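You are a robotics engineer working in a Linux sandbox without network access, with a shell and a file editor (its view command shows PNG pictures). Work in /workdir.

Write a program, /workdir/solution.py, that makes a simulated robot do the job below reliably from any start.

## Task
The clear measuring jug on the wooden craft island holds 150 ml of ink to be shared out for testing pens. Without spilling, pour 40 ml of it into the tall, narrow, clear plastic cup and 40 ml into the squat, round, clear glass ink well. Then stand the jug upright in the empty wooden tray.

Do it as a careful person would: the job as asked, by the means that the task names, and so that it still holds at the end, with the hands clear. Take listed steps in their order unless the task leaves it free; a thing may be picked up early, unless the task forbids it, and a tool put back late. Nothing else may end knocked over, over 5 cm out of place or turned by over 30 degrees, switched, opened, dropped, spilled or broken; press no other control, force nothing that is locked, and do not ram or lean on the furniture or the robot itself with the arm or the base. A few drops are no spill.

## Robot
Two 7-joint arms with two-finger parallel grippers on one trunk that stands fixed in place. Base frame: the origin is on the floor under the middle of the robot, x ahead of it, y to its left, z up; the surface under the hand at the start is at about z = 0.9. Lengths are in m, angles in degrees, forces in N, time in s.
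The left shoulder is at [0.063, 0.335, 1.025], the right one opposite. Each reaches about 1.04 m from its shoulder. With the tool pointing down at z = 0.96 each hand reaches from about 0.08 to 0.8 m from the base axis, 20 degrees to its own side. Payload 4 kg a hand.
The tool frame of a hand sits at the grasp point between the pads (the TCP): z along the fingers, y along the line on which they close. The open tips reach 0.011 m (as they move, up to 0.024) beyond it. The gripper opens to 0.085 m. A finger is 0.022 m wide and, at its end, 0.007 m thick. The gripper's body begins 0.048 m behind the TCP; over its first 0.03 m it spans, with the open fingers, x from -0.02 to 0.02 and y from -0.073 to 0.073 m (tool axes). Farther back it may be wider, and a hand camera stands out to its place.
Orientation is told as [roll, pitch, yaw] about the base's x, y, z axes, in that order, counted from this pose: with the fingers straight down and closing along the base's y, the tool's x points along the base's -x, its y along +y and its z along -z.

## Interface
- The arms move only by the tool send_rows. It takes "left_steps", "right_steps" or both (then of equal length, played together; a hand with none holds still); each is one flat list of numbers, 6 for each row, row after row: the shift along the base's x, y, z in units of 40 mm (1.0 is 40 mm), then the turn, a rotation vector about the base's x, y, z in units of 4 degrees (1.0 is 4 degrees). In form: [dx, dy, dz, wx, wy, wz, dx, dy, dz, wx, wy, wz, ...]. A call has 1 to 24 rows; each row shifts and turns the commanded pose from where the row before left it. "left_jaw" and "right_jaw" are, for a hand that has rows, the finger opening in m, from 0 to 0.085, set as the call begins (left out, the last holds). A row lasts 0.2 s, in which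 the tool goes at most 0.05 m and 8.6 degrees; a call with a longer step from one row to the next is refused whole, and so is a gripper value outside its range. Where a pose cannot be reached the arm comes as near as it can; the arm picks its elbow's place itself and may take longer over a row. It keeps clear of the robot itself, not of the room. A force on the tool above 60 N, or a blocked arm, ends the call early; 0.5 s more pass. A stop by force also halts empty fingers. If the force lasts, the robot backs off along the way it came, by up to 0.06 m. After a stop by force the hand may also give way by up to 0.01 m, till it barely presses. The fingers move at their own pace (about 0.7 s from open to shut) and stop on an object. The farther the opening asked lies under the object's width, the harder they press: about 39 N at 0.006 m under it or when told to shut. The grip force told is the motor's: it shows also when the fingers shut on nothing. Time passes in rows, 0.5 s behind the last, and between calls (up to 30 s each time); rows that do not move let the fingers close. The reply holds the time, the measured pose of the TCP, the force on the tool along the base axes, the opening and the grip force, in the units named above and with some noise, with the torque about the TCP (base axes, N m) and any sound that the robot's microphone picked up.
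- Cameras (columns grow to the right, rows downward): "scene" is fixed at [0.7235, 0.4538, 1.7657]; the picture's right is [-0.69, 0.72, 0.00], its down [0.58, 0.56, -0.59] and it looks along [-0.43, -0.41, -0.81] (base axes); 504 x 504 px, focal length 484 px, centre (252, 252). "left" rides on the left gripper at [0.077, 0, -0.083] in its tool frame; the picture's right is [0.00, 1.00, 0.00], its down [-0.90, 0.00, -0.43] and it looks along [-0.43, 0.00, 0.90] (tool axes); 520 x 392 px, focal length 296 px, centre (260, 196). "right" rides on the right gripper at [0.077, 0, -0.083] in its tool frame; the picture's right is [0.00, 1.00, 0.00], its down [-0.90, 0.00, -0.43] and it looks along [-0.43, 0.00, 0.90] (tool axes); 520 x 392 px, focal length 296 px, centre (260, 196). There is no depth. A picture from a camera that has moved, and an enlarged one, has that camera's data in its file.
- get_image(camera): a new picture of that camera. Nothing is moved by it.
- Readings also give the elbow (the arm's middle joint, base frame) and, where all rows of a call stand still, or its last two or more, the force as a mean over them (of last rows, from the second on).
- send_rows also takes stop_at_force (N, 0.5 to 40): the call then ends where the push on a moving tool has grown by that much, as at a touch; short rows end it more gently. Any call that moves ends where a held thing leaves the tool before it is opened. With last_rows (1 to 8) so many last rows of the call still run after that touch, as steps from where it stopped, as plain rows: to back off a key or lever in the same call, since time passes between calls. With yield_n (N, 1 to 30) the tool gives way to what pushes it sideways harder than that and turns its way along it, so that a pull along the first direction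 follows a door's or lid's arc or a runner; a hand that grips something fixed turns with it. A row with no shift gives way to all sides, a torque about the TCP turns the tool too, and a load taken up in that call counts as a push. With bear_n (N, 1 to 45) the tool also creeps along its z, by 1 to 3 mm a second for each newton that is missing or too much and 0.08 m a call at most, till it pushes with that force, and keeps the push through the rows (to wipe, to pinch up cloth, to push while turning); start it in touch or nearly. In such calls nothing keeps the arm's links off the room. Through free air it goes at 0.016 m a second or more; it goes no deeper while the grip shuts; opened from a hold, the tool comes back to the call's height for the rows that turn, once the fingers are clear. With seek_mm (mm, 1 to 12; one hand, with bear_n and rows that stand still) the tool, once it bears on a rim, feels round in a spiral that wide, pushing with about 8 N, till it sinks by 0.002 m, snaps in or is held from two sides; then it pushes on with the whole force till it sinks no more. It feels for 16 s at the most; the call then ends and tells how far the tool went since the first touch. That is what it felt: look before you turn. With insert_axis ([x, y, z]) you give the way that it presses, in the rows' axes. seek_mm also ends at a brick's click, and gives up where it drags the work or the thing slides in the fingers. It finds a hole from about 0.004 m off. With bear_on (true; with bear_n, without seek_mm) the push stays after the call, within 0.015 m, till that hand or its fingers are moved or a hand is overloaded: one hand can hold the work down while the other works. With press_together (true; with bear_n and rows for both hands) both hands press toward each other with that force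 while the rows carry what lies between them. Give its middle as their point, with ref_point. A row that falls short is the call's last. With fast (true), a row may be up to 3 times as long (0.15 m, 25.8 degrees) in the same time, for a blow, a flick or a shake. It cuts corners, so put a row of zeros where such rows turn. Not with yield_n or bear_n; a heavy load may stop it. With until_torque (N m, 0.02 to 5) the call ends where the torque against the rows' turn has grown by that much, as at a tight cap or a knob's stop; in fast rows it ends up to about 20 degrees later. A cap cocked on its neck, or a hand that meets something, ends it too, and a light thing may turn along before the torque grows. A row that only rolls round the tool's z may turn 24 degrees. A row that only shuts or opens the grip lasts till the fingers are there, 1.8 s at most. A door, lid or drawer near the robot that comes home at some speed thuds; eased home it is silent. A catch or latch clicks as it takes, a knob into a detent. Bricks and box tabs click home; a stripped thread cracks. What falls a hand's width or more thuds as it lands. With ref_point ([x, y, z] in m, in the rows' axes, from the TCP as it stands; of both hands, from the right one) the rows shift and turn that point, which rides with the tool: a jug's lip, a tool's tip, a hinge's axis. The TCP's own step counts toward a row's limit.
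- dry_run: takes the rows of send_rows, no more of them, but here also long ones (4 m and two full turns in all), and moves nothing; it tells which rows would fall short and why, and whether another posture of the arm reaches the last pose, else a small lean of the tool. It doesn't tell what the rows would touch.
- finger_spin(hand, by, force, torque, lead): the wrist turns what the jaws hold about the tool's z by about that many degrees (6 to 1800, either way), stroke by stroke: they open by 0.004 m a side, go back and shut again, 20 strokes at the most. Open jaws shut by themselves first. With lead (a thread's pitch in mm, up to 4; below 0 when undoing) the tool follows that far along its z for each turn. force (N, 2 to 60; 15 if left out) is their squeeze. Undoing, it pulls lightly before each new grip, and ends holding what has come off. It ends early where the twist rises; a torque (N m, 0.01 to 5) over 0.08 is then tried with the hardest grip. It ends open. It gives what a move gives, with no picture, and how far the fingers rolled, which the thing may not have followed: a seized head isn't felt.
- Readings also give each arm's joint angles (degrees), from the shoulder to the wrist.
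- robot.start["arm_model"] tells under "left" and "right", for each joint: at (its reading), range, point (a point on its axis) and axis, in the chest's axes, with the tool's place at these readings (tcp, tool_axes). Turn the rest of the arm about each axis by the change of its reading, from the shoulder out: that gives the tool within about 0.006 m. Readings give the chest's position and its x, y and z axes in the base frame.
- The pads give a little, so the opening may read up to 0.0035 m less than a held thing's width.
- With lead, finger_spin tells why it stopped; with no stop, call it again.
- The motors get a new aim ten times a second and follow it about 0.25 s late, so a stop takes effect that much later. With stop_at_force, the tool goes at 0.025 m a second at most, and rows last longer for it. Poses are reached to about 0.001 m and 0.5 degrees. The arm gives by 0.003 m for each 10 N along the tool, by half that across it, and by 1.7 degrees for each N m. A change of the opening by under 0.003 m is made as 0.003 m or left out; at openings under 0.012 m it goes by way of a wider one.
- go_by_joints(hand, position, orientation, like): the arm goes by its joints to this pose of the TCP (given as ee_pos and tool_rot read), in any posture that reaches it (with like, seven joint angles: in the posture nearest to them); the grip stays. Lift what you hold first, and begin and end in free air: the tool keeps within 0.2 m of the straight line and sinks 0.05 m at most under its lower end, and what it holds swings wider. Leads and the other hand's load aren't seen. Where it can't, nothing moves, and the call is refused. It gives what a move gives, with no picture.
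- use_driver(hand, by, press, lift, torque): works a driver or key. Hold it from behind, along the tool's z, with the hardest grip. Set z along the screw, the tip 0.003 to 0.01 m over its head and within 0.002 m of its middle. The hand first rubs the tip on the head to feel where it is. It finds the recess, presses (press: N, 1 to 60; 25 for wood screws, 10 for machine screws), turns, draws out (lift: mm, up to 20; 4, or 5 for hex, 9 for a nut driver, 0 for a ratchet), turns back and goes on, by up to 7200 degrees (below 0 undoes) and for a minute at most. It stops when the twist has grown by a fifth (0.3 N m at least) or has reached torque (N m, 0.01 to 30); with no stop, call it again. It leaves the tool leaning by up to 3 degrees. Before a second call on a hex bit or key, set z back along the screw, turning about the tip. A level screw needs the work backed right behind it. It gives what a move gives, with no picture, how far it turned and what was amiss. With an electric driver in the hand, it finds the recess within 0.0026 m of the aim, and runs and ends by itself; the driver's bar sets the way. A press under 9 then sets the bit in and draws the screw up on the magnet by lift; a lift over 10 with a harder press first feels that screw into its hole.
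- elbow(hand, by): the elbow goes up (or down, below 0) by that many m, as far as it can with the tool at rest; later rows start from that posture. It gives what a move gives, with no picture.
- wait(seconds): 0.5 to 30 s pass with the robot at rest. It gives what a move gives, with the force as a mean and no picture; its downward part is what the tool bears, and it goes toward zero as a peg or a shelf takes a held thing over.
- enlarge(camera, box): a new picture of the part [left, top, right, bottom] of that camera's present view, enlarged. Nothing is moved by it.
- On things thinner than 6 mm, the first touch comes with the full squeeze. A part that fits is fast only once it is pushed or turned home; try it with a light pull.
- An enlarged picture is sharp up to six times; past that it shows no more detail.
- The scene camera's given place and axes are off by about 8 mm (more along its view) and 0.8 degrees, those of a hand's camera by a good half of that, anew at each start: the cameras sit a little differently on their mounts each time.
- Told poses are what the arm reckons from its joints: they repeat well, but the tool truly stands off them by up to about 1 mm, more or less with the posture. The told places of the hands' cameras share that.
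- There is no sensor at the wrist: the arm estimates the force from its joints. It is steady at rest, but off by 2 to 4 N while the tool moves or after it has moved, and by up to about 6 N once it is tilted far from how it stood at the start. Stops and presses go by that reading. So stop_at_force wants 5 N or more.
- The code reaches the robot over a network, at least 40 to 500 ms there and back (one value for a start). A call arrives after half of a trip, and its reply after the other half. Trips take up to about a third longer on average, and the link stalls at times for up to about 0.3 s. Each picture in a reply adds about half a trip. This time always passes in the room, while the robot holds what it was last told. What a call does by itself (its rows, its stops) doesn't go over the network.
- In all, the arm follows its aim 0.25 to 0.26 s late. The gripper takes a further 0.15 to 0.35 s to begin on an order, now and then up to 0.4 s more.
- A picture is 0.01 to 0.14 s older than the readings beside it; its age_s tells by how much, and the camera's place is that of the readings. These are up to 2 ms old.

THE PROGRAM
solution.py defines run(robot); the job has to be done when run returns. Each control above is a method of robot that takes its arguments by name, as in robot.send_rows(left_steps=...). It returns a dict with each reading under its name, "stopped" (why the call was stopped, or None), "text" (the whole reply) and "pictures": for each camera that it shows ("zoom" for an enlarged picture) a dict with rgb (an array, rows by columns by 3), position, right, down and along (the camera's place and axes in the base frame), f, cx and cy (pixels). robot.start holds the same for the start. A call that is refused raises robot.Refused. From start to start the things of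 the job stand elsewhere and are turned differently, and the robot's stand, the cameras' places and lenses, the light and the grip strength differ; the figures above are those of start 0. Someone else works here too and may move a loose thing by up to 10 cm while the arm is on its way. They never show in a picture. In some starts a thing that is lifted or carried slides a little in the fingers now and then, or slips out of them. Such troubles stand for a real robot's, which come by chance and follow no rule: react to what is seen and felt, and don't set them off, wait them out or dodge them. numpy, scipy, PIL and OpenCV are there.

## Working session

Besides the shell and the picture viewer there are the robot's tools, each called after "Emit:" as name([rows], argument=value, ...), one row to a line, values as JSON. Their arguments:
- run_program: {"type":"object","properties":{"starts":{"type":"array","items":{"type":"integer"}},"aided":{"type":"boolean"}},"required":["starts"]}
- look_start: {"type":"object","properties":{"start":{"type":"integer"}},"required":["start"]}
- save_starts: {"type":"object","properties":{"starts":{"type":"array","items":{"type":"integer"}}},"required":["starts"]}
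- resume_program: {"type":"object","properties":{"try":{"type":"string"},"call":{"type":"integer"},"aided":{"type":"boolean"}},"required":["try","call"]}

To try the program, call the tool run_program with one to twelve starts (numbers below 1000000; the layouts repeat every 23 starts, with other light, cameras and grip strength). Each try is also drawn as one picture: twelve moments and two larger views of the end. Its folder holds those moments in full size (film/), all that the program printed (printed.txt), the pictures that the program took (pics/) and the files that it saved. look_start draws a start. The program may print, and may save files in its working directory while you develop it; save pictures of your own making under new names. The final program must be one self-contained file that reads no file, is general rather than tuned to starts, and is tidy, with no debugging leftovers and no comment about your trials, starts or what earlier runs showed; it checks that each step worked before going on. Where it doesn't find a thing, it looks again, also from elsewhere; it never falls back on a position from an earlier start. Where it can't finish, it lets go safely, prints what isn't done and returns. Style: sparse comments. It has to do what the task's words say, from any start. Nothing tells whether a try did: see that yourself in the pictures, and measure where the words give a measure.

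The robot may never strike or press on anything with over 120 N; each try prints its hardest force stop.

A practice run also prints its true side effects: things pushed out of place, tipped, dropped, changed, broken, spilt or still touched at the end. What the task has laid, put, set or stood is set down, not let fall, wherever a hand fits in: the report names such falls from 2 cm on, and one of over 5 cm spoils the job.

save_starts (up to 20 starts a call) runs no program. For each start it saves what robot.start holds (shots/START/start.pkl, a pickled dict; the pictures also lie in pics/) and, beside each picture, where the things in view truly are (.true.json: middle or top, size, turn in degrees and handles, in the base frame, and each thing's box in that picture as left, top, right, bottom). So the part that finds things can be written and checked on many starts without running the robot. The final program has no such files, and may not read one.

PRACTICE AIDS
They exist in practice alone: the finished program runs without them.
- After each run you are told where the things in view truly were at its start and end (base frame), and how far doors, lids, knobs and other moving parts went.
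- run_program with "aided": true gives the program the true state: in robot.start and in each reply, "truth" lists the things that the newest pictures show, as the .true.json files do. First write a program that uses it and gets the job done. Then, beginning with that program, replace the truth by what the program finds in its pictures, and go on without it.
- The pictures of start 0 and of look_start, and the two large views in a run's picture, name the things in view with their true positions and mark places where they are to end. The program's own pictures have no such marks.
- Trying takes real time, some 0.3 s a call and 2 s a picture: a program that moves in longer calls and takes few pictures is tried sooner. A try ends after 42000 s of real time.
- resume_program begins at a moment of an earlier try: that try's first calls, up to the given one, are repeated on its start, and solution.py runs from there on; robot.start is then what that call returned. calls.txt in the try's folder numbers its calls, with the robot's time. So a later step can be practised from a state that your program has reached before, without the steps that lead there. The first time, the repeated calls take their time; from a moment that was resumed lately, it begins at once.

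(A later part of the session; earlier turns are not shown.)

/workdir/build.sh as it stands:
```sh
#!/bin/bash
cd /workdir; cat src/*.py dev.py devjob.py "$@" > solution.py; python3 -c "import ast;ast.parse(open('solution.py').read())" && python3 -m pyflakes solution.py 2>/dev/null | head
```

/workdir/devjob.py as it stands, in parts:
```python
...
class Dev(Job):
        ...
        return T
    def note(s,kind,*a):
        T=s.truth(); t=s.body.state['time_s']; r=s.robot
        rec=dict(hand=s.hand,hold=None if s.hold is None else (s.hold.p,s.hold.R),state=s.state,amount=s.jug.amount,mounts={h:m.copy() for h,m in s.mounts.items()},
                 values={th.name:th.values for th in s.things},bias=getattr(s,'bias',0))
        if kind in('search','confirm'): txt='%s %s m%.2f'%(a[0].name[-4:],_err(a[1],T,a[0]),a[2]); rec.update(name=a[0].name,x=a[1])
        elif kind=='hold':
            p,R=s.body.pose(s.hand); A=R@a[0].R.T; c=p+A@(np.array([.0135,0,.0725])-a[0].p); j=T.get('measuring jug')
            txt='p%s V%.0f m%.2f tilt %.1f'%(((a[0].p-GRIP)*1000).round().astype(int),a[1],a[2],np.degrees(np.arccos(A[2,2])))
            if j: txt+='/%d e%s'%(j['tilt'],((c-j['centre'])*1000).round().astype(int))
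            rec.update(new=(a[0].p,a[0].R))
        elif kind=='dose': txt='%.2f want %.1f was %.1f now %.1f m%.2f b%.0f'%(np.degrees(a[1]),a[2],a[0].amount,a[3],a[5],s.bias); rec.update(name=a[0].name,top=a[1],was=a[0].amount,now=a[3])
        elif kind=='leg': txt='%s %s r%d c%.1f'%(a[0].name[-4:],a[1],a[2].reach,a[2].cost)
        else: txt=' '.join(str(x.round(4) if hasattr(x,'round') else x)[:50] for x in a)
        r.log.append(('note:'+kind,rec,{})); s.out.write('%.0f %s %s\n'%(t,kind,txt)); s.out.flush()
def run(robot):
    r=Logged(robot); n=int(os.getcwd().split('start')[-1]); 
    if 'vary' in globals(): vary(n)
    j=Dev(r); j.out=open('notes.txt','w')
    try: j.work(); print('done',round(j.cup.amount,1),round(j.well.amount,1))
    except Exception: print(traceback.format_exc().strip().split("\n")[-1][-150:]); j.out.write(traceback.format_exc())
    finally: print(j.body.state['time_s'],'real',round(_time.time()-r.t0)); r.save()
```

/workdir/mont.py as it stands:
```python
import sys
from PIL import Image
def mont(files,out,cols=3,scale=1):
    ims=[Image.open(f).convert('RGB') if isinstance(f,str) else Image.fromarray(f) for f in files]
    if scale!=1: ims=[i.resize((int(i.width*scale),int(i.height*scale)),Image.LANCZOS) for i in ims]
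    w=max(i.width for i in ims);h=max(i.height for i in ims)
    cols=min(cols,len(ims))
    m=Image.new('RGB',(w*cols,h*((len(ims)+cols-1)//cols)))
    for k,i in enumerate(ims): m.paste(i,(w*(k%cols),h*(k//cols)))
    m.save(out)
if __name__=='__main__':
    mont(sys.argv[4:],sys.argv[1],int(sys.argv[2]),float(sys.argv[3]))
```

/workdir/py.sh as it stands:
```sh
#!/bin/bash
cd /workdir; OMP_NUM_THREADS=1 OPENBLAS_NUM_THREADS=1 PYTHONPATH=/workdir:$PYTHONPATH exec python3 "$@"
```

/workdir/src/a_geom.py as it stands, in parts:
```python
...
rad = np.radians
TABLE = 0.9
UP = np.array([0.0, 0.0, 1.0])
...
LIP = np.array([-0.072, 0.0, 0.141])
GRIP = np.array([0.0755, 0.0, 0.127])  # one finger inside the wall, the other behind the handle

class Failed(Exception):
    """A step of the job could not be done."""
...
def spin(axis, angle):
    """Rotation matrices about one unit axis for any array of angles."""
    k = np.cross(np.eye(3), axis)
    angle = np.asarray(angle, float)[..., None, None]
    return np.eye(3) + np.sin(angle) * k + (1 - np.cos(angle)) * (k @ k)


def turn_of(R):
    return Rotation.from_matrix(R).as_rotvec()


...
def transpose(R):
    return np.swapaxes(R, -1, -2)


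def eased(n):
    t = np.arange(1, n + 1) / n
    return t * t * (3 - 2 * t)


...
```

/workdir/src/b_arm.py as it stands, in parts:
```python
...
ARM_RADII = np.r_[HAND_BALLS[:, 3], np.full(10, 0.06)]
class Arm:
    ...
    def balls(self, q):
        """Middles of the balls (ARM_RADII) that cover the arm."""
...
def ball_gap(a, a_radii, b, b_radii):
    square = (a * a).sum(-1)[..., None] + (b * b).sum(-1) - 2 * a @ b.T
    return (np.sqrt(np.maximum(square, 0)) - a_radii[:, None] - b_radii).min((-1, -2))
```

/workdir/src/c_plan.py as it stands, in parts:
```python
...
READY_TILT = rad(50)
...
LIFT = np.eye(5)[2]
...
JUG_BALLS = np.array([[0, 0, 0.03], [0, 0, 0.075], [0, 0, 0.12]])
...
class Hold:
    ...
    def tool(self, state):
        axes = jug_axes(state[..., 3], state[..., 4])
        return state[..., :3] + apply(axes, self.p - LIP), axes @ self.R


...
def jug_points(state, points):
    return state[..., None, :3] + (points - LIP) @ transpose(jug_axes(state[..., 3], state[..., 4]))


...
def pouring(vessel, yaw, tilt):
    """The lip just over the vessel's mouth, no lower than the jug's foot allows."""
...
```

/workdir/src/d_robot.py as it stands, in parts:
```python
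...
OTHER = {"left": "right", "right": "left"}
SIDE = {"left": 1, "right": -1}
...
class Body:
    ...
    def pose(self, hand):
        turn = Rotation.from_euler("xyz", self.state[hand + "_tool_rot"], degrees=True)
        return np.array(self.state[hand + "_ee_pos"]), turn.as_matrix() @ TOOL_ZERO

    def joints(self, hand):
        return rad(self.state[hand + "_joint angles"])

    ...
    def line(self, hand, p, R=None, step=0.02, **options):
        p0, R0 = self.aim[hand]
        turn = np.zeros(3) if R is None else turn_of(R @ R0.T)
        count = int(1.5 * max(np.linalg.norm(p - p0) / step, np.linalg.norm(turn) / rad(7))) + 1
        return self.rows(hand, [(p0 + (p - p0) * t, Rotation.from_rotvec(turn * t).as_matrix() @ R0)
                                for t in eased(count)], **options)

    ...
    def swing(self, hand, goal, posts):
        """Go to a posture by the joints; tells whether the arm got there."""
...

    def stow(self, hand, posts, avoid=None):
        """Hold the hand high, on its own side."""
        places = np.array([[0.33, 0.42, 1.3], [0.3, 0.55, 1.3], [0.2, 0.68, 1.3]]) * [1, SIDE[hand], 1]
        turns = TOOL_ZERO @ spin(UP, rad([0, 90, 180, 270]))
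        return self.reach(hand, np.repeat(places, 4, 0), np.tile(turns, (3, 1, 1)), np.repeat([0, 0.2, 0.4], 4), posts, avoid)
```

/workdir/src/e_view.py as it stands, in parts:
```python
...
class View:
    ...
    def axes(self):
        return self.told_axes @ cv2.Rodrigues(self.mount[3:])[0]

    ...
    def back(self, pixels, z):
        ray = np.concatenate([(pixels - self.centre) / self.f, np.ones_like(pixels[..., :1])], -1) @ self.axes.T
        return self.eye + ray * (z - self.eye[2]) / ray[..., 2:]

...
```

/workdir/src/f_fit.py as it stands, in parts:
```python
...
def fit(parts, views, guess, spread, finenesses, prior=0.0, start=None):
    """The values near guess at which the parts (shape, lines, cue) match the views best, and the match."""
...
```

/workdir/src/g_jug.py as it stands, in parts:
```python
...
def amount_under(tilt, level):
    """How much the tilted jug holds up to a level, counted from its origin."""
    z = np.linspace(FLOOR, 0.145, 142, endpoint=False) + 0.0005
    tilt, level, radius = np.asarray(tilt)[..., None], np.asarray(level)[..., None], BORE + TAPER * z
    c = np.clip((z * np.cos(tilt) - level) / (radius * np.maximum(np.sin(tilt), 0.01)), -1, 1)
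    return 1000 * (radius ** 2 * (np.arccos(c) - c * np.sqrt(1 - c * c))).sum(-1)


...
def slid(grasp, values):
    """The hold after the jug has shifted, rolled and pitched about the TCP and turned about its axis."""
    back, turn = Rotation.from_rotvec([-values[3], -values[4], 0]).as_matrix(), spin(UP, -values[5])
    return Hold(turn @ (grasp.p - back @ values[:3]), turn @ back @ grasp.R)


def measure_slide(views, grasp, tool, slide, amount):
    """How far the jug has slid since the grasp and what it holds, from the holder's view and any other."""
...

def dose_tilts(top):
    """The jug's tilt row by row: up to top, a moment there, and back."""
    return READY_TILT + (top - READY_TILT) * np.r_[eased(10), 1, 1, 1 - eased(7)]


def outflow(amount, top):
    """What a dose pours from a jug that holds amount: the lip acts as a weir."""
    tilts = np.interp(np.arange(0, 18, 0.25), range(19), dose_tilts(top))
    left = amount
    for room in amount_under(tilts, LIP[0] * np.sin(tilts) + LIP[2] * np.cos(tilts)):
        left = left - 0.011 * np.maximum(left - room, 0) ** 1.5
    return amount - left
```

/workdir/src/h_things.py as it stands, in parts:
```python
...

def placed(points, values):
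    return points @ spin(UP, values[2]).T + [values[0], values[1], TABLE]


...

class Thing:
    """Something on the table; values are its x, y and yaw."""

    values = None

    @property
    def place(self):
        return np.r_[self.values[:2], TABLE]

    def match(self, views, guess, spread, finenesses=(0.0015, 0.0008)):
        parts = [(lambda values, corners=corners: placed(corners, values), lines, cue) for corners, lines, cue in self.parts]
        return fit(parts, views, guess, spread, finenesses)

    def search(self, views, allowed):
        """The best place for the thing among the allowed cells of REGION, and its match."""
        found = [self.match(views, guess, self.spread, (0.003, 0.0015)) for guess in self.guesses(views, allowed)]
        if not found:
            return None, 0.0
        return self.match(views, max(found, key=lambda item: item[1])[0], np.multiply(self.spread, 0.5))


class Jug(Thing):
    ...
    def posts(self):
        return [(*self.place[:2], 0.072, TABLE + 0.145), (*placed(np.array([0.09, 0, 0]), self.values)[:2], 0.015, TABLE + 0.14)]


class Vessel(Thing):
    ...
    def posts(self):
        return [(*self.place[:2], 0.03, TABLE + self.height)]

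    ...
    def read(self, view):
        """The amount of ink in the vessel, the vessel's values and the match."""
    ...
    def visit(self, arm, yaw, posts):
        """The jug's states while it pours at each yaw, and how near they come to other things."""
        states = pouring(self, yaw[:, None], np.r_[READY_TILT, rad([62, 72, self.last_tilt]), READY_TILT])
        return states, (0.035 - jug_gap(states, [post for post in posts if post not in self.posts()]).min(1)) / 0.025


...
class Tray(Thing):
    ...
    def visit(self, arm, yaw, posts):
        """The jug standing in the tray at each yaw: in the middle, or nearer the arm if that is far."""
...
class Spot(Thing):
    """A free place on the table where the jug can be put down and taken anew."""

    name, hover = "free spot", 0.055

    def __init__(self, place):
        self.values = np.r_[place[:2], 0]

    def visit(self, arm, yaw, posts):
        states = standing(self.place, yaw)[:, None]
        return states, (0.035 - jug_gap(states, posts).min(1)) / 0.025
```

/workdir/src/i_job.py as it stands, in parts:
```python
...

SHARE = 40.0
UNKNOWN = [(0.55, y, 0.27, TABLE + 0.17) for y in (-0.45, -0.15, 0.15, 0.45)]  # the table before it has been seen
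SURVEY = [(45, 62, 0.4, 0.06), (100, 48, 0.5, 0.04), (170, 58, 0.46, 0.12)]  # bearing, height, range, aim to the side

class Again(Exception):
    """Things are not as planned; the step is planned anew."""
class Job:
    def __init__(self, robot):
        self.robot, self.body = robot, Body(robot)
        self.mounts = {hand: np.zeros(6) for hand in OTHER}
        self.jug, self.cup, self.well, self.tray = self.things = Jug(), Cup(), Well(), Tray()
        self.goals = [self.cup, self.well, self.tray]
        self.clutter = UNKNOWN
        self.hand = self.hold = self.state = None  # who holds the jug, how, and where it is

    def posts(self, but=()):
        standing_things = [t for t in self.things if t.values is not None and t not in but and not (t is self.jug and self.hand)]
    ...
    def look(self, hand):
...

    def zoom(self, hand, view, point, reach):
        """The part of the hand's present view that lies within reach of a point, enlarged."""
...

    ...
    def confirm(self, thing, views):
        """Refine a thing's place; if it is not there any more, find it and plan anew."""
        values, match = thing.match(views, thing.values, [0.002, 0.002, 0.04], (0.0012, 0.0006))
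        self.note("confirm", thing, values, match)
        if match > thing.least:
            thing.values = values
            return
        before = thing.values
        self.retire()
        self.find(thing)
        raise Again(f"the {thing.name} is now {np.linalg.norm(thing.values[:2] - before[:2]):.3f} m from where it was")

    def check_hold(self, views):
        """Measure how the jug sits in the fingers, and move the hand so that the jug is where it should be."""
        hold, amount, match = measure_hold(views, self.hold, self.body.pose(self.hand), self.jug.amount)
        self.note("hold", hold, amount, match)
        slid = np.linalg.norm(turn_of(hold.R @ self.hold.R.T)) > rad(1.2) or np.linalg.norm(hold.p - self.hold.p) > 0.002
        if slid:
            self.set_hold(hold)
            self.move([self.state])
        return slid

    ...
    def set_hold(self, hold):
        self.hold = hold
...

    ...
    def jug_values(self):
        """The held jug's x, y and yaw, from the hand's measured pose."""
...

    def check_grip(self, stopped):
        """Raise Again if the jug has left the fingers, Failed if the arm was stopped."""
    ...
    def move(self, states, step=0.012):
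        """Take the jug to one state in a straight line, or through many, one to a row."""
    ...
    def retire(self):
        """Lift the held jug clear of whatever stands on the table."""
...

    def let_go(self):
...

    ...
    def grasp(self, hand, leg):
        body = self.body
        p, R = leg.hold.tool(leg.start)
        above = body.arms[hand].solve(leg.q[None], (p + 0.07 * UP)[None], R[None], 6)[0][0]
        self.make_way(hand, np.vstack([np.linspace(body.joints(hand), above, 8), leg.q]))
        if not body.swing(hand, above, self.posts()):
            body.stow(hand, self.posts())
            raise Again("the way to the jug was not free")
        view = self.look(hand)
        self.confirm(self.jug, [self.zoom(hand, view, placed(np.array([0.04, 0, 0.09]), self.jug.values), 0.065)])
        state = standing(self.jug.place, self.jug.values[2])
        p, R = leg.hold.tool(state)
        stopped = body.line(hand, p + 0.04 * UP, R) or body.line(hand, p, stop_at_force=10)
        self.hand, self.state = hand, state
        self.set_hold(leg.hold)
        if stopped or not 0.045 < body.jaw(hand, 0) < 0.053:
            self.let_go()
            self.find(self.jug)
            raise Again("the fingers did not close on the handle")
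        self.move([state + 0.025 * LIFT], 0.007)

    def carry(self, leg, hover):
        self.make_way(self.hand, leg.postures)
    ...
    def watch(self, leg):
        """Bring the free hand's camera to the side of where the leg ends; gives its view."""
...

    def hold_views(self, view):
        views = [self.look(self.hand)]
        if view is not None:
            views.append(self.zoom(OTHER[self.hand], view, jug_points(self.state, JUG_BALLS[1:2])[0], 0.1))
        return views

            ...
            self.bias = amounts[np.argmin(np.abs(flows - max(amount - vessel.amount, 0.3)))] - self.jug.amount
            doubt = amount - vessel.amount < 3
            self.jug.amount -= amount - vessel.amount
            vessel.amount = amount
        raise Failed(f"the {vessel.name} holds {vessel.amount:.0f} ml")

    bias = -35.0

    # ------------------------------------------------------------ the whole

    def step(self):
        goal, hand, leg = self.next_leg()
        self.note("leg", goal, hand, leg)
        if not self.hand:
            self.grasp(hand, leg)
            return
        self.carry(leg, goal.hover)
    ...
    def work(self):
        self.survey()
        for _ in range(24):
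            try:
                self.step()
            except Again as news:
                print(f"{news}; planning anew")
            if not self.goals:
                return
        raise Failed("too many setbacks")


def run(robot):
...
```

View /workdir/tmp/m.png

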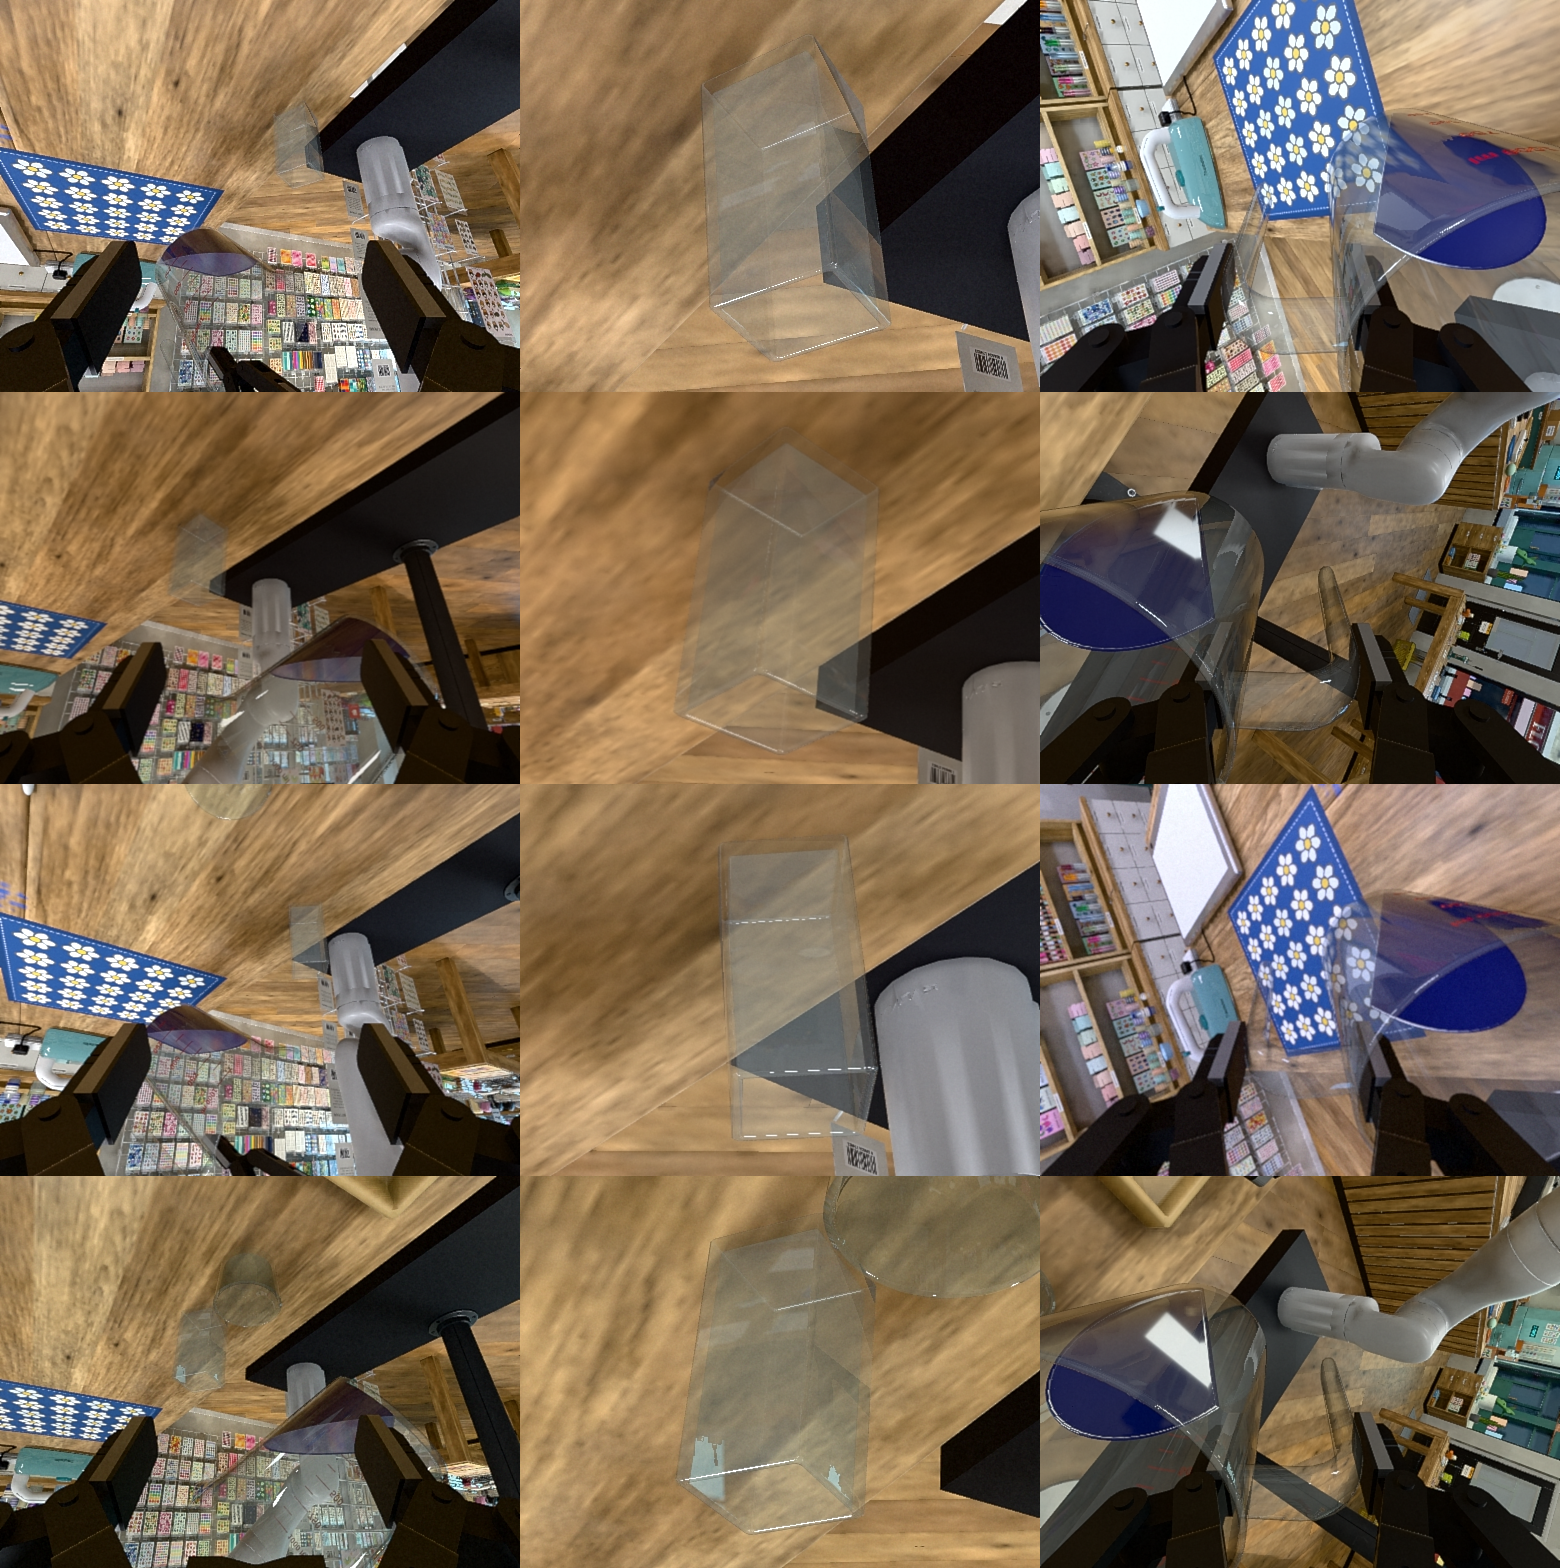

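```bash
cd /workdir && python3 - <<'E'
def sub(f,a,b,new):
    s=open(f).read(); i=s.index(a); j=len(s) if b is None else s.index(b,i)
    open(f,'w').write(s[:i]+new+s[j:])
def rep(f,a,b):
    s=open(f).read(); assert s.count(a)==1,(f,a,s.count(a)); open(f,'w').write(s.replace(a,b))
rep('src/a_geom.py','0.0, 0.127])','0.0, 0.118])')
sub('src/d_robot.py','    def stow(',None,'''    def stow(self, hand, posts, avoid=None):
        """Hold the hand high, on its own side."""
        arm = self.arms[hand]
        for bearing in rad([20, 45, 70]):
            q = np.array([arm.axes[0, 2] * SIDE[hand] * bearing, -0.05, 0, 1.2, 0, 1.85, self.joints(hand)[6]])
            if (avoid is None or ball_gap(arm.balls(q), ARM_RADII, *avoid) > 0.05) and self.swing(hand, q, posts):
                return True
        return False
''')
sub('src/g_jug.py','def dose_tilts(',None,'''def dose_tilts(top):
    """The jug's tilt row by row: up to top, a moment there, and back."""
    return READY_TILT + (top - READY_TILT) * np.r_[eased(10), 1, 1, 1 - eased(7)]


class Doser:
    """Chooses how far to tip the jug, and learns from each dose how readily the ink runs."""

    tops = rad(np.arange(60, 84, 0.05))
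    held_back = np.arange(20.0, 120.0)

    def __init__(self):
        tilts = rad(np.arange(45, 90))
        rooms = amount_under(tilts, LIP[0] * np.sin(tilts) + LIP[2] * np.cos(tilts))
        swings = [np.interp(np.arange(0, 18, 0.25), range(19), dose_tilts(top)) for top in self.tops]
        self.rooms = np.interp(swings, tilts, rooms).T
        self.belief = np.exp(-0.5 * ((self.held_back - 70) / 9) ** 2)

    def flows(self, amount):
        """What leaves the jug for each amount held back and each top: the lip acts as a weir."""
        start = left = amount - self.held_back[:, None]
        for room in self.rooms:
            left = left - 0.011 * np.maximum(left - room, 0) ** 1.5
        return start - left

    def doubt(self, spread):
        self.belief = ndimage.gaussian_filter1d(self.belief, spread, mode="constant")

    def choose(self, amount, missing):
        """The dose that should make up what is missing, or less while it might overshoot."""
        share = np.cumsum(self.belief) / self.belief.sum()
        most, likely = self.flows(amount)[np.searchsorted(share, [0.03, 0.5])]
        return self.tops[max(np.count_nonzero((most <= missing + 4) & (likely <= min(missing, 26))) - 1, 0)]

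    def learn(self, amount, top, poured):
        flows = self.flows(amount)[:, np.searchsorted(self.tops, top)]
        self.belief = self.belief / self.belief.sum() * (1 + ((flows - poured) / 3) ** 2) ** -4
        self.doubt(2.5)
''')
rep('src/h_things.py','''def placed(points, values):
    return points @ spin(UP, values[2]).T + [values[0], values[1], TABLE]
''','''def placed(points, values):
    return points @ spin(UP, values[2]).T + [values[0], values[1], TABLE]
''')
sub('src/h_things.py','class Thing:','    def search(','''class Thing:
    """Something on the table; values are its x, y and yaw, base is the height of what it stands on."""

    values, base = None, 0.0

    @property
    def place(self):
        return np.r_[self.values[:2], TABLE + self.base]

    def match(self, views, guess, spread, finenesses=(0.0015, 0.0008)):
        parts = [(lambda values, corners=corners: placed(corners + self.base * UP, values), lines, cue)
                 for corners, lines, cue in self.parts]
        return fit(parts, views, guess, spread, finenesses)

''')
rep('src/h_things.py','TABLE + 0.145), (*placed(np.array([0.09, 0, 0]), self.values)[:2], 0.015, TABLE + 0.14)]','top), (*placed(np.array([0.09, 0, 0]), self.values)[:2], 0.015, top)]')
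rep('src/h_things.py','        return [(*self.place[:2], 0.072,','        top = self.place[2] + 0.145\n        return [(*self.place[:2], 0.072,')
rep('src/h_things.py','''    name, hover = "free spot", 0.055
''','''    name, hover, floor = "free spot", 0.055, 0.0
''')
f='src/i_job.py'
rep(f,'''        self.hand = self.hold = self.state = None  # who holds the jug, how, and where it is
''','''        self.doser = Doser()
        self.hand = self.hold = self.state = None  # who holds the jug, how, and where it is
        self.grasped = self.slide = None  # the hold as it was taken, and how far the jug has slid since
        self.gauged = False
''')
sub(f,'    def check_hold(','    def note(','''    def check_hold(self, view):
        """Measure how the jug sits in the fingers; if it has slid, move the hand to make up for it."""
        views = [self.look(self.hand)]
        if view is not None:
            views.append(self.zoom(OTHER[self.hand], view, jug_points(self.state, JUG_BALLS[1:2])[0], 0.1))
        first = self.slide is None
        slide, amount, match = measure_slide(views, self.grasped, self.body.pose(self.hand),
                                             np.zeros(6) if first else self.slide, self.jug.amount)
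        hold = slid(self.grasped, slide)
        self.note("hold", hold, amount, match)
        if match < 0.08:
            raise Failed("the jug cannot be made out in the fingers")
        if not self.gauged:
            self.jug.amount, self.gauged = amount, True
        turned = np.linalg.norm(turn_of(hold.R @ self.hold.R.T))
        shifted = np.linalg.norm((LIP - hold.p) @ hold.R - (LIP - self.hold.p) @ self.hold.R)
        if first or turned > rad(1.5) or shifted > 0.003:
            self.slide = slide
            self.doser.doubt(4)
            self.set_hold(hold)
            self.move([self.state])
        return amount

''')
rep(f,'self.hand = self.hold = self.state = None\n\n    def jug_values','self.hand = self.hold = self.state = self.slide = None\n\n    def jug_values')
rep(f,'''        self.hand, self.state = hand, state
''','''        self.hand, self.state, self.grasped = hand, state, leg.hold
''')
rep(f,'''        self.move([state + 0.025 * LIFT], 0.007)
''','''        self.move([state + 0.025 * LIFT], 0.007)
        self.jug.base = 0.0
''')
sub(f,'    def hold_views(','    # ------------------------------------------------------------ the whole','''    def put_down(self, end):
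        """Lower the jug onto the state end until it bears there, and let go."""
        p, R = self.hold.tool(end)
        stopped = (self.body.line(self.hand, p + 0.006 * UP, R, stop_at_force=9)
                   or self.body.line(self.hand, p - 0.012 * UP, step=0.002, stop_at_force=6))
        height = self.body.pose(self.hand)[0][2] - p[2]
        self.note("touch", stopped, height)
        self.state = end + height * LIFT
        self.check_grip(None)
        if height > 0.015:
            self.retire()
            raise Again("the jug met something on its way down")
        self.jug.values = self.jug_values()
        self.let_go()

    def set_down(self, goal, leg):
        hand, view = self.hand, self.watch(leg)
        if goal is self.tray:
            self.confirm(goal, [self.look(hand)] + [view] * (view is not None))
        self.check_hold(view)
        self.put_down(goal.visit(self.body.arms[hand], leg.end[3:4], [])[0][0, 0])
        self.jug.base = goal.floor
        self.confirm_jug(hand)

    # ------------------------------------------------------------ pouring

    def fill(self, vessel, leg):
        other, yaw = OTHER[self.hand], leg.end[3]
        view = self.watch(leg)
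        if view is None:
            raise Failed(f"no place to watch the {vessel.name} from")
        middle = vessel.place + 0.5 * vessel.height * UP
        self.confirm(vessel, [self.zoom(other, view, middle, 0.06)])
        self.move([pouring(vessel, yaw, READY_TILT) + 0.025 * LIFT], 0.02)
        self.check_hold(view)
        self.move([pouring(vessel, yaw, READY_TILT)])
        self.confirm(vessel, [self.zoom(other, view, middle, 0.06)])
        self.doser.doubt(3)
        for _ in range(8):
            self.check_hold(view)
            top = self.doser.choose(self.jug.amount, SHARE - vessel.amount)
            self.move(pouring(vessel, yaw, dose_tilts(top)))
            self.robot.wait(seconds=1)
            amount, values, match = vessel.read(self.zoom(other, view, middle, 0.06))
            self.note("dose", vessel, top, amount, values, match)
            poured = max(amount - vessel.amount, 0) if match > 0.17 else 0
            self.doser.learn(self.jug.amount, top, poured)
            self.jug.amount -= poured
            vessel.amount += poured
            if vessel.amount > SHARE - 2.5:
                return
        raise Failed(f"the {vessel.name} holds {vessel.amount:.0f} ml")

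''')
rep(f,'''        view = self.look(hand)
        self.confirm(self.jug, [self.zoom(hand, view, placed(np.array([0.04, 0, 0.09]), self.jug.values), 0.065)])
''','''        self.confirm_jug(hand)
''')
rep(f,'''    def check_hold(self, view):''','''    def confirm_jug(self, hand):
        point = placed(np.array([0.04, 0, 0.09]), self.jug.values)
        self.confirm(self.jug, [self.zoom(hand, self.look(hand), point, 0.065)])

    def check_hold(self, view):''')
rep(f,'''        self.note("confirm", thing, values, match)
        if match > thing.least:''','''        self.note("confirm", thing, values, match)
        if match > thing.least * LENIENT:''')
rep(f,'SHARE = 40.0\n','SHARE = 40.0\nLENIENT = 0.75\n')
rep(f,'''            if not self.goals:
                return
''','''            if not self.goals:
                for hand in OTHER:
                    self.body.stow(hand, self.posts())
                return
''')
s=open('devjob.py').read()
s=s.replace("bias=getattr(s,'bias',0))","bias=float(s.doser.belief@s.doser.held_back/s.doser.belief.sum()),slide=s.slide,grasped=None if s.grasped is None else (s.grasped.p,s.grasped.R),vamount={th.name:th.amount for th in (s.cup,s.well)})")
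s=s.replace("""txt='%.2f want %.1f was %.1f now %.1f m%.2f b%.0f'%(np.degrees(a[1]),a[2],a[0].amount,a[3],a[5],s.bias); rec.update(name=a[0].name,top=a[1],was=a[0].amount,now=a[3])""","""txt='%.2f V%.0f was %.1f now %.1f m%.2f b%.0f'%(np.degrees(a[1]),s.jug.amount,a[0].amount,a[2],a[4],rec['bias']); rec.update(name=a[0].name,top=a[1],was=a[0].amount,now=a[2],match=a[4])""")
s=s.replace("rec.update(new=(a[0].p,a[0].R))","txt+=' w%.1f'%(1000*s.body.state[s.hand+'_grip_width']); rec.update(new=(a[0].p,a[0].R),V=a[1],match=a[2])")
open('devjob.py','w').write(s)
E
./build.sh; ./py.sh - <<'E'
from lab import *
t=time.time(); d=Doser(); 
for V,miss,p in ((150,40,20),(130,20,18),(110,40,30),(80,10,9)):
    top=d.choose(V,miss); print(V,miss,np.degrees(top), d.flows(V)[[30,40,50,60,70],np.searchsorted(d.tops,top)]); d.learn(V,top,p); print(d.belief@d.held_back/d.belief.sum())
print(time.time()-t)
tl=rad(np.arange(60,86,2)); print(amount_under(tl, LIP[0] * np.sin(tl) + LIP[2] * np.cos(tl)))
E
```

```text
150 40 71.94999999999932 [42.969 34.159 25.678 17.655 10.334]
76.7988669482267
130 20 74.19999999999919 [41.88  33.065 24.591 16.591  9.314]
77.88952863530828
110 40 83.94999999999865 [48.902 39.561 30.401 21.504 13.028]
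72.11851150039162
80 10 83.94999999999865 [21.504 13.028  5.341  0.     0.   ]
67.13038708143823
0.35662341117858887
[206.708 170.914 137.97  107.988  81.1    57.478  37.357  21.068   9.069   1.947   0.      0.      0.   ]
```

```bash
cd /workdir && ./py.sh - <<'E'
from lab import *
tl=rad(np.arange(62,86,2))
for h in (0,.002,.004,.006,.008,.01): print(h,amount_under(tl, LIP[0] * np.sin(tl) + LIP[2] * np.cos(tl)+h).round())
E
cat runs/012_start5[01]/notes.txt | grep -v search
```

```text
0 [171. 138. 108.  81.  57.  37.  21.   9.   2.   0.   0.   0.]
0.002 [190. 156. 124.  95.  70.  48.  29.  14.   5.   0.   0.   0.]
0.004 [211. 175. 142. 111.  84.  59.  39.  22.   9.   2.   0.   0.]
0.006 [233. 195. 160. 128.  99.  73.  50.  30.  15.   4.   0.   0.]
0.008 [256. 217. 181. 147. 116.  88.  62.  41.  23.   9.   1.   0.]
0.01 [280. 240. 202. 167. 134. 104.  77.  53.  33.  16.   4.   0.]
48 leg cup left r3 c1.7
76 confirm jug 0,0,0 m0.14
84 leg cup left r3 c1.3
97 confirm cup -1,1,-1 m0.21
99 hold p[ 2 -2 11] V173 m0.13 tilt 51.9/54 e[-3  4 -5]
102 confirm cup -1,1,-1 m0.21
102 hold p[ 3 -2  6] V158 m0.18 tilt 52.4/53 e[-2  2 -2]
108 dose 68.35 want 22.0 was 0.0 now 22.4 m0.13 b-35
108 hold p[ 3 -3  6] V152 m0.18 tilt 50.6/50 e[-2  2 -2]
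115 dose 71.60 want 22.0 was 0.0 now 21.4 m0.28 b-71
115 hold p[ 4 -4  5] V136 m0.18 tilt 51.0/51 e[-2  3 -3]
122 dose 73.05 want 14.9 was 21.4 now 39.7 m0.29 b-72
122 leg well left r2 c0.2
32 leg cup left r2 c1.2
49 confirm jug -0,-0,0 m0.18
58 leg cup left r2 c2.0
74 confirm cup -1,-1,-1 m0.33
76 hold p[ 0  0 -9] V150 m0.16 tilt 51.8/51 e[-1  1  0]
80 confirm cup -1,-1,-1 m0.31
80 hold p[-1  1 -8] V150 m0.19 tilt 49.2/49 e[-1  0  0]
87 dose 68.35 want 22.0 was 0.0 now 101.3 m0.13 b-35
87 hold p[-1  2 -7] V150 m0.19 tilt 49.6/50 e[-1 -1  0]
96 dose 71.60 want 22.0 was 0.0 now 25.1 m0.21 b-71
96 hold p[-1  2 -9] V128 m0.19 tilt 50.4/51 e[0 0 0]
104 dose 72.50 want 11.9 was 25.1 now 37.9 m0.21 b-68
104 hold p[-1  2 -8] V113 m0.19 tilt 50.2/51 e[-1  0  1]
112 dose 71.90 want 2.0 was 37.9 now 44.1 m0.21 b-66
112 leg well left r1 c0.2
```

```bash
cd /workdir && cat > ed.py <<'E'
def sub(f,a,b,new):
    s=open(f).read(); i=s.index(a); j=len(s) if b is None else s.index(b,i)
    open(f,'w').write(s[:i]+new+s[j:])
def rep(f,a,b):
    s=open(f).read(); assert s.count(a)==1,(f,a,s.count(a)); open(f,'w').write(s.replace(a,b))
E
./py.sh - <<'E'
from ed import *
sub('src/g_jug.py','class Doser:',None,'''class Doser:
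    """Chooses how far to tip the jug, and learns from each dose how high the ink must stand over the lip to run."""

    tops = rad(np.arange(64, 83, 0.05))
    heads = np.arange(0.002, 0.018, 0.0001)

    def __init__(self):
        tilts = rad(np.arange(50, 84))
        rooms = amount_under(tilts, LIP[0] * np.sin(tilts) + LIP[2] * np.cos(tilts) + self.heads[:, None])
        swings = np.transpose([np.interp(np.arange(5, 16, 0.25), range(19), dose_tilts(top)) for top in self.tops])
        self.rooms = np.stack([np.interp(swings, tilts, room) for room in rooms], 1)
        self.belief = np.exp(-0.5 * ((self.heads - 0.01) / 0.001) ** 2)

    def flows(self, amount):
        """What leaves the jug for each head and each top: the lip acts as a weir."""
        left = amount
        for room in self.rooms:
            left = left - 0.011 * np.maximum(left - room, 0) ** 1.5
        return amount - left

    def doubt(self, spread):
        self.belief = ndimage.gaussian_filter1d(self.belief, spread / 0.0001, mode="constant")

    def choose(self, amount, missing):
        """The dose that should make up what is missing, or less while it might overshoot."""
        share = np.cumsum(self.belief) / self.belief.sum()
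        most, likely = self.flows(amount)[np.searchsorted(share, [0.1, 0.5])]
        return self.tops[max(np.count_nonzero((most <= missing + 4) & (likely <= min(missing, 23))) - 1, 0)]

    def learn(self, amount, top, poured):
        flows = self.flows(amount)[:, np.searchsorted(self.tops, top)]
        self.belief = self.belief / self.belief.sum() * (1 + ((flows - poured) / 3) ** 2) ** -4
        self.doubt(0.0003)
''')
rep('src/i_job.py','self.doser.doubt(4)','self.doser.doubt(0.0005)')
rep('src/i_job.py','self.doser.doubt(3)','self.doser.doubt(0.0004)')
rep('devjob.py','s.doser.belief@s.doser.held_back/','1e4*s.doser.belief@s.doser.heads/')
E
./build.sh; ./py.sh - <<'E'
from lab import *
t=time.time(); d=Doser(); 
for V,miss,p in ((150,40,20),(130,20,18),(110,40,22),(88,18,9)):
    top=d.choose(V,miss); print(V,miss,np.degrees(top), d.flows(V)[[60,70,80,90,100],np.searchsorted(d.tops,top)]); d.learn(V,top,p); print(d.belief@d.heads/d.belief.sum())
print(time.time()-t)
E
```

```text
150 40 71.59999999999957 [36.787 29.664 22.549 15.6    9.116]
0.010351486358831265
130 20 72.99999999999949 [35.467 28.928 22.346 15.857  9.715]
0.010592738813901522
110 40 74.94999999999938 [38.183 32.367 26.377 20.319 14.319]
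0.010689831508928074
88 18 76.2999999999993 [31.485 26.478 21.295 16.043 10.871]
0.011400682132046841
0.28058600425720215
```

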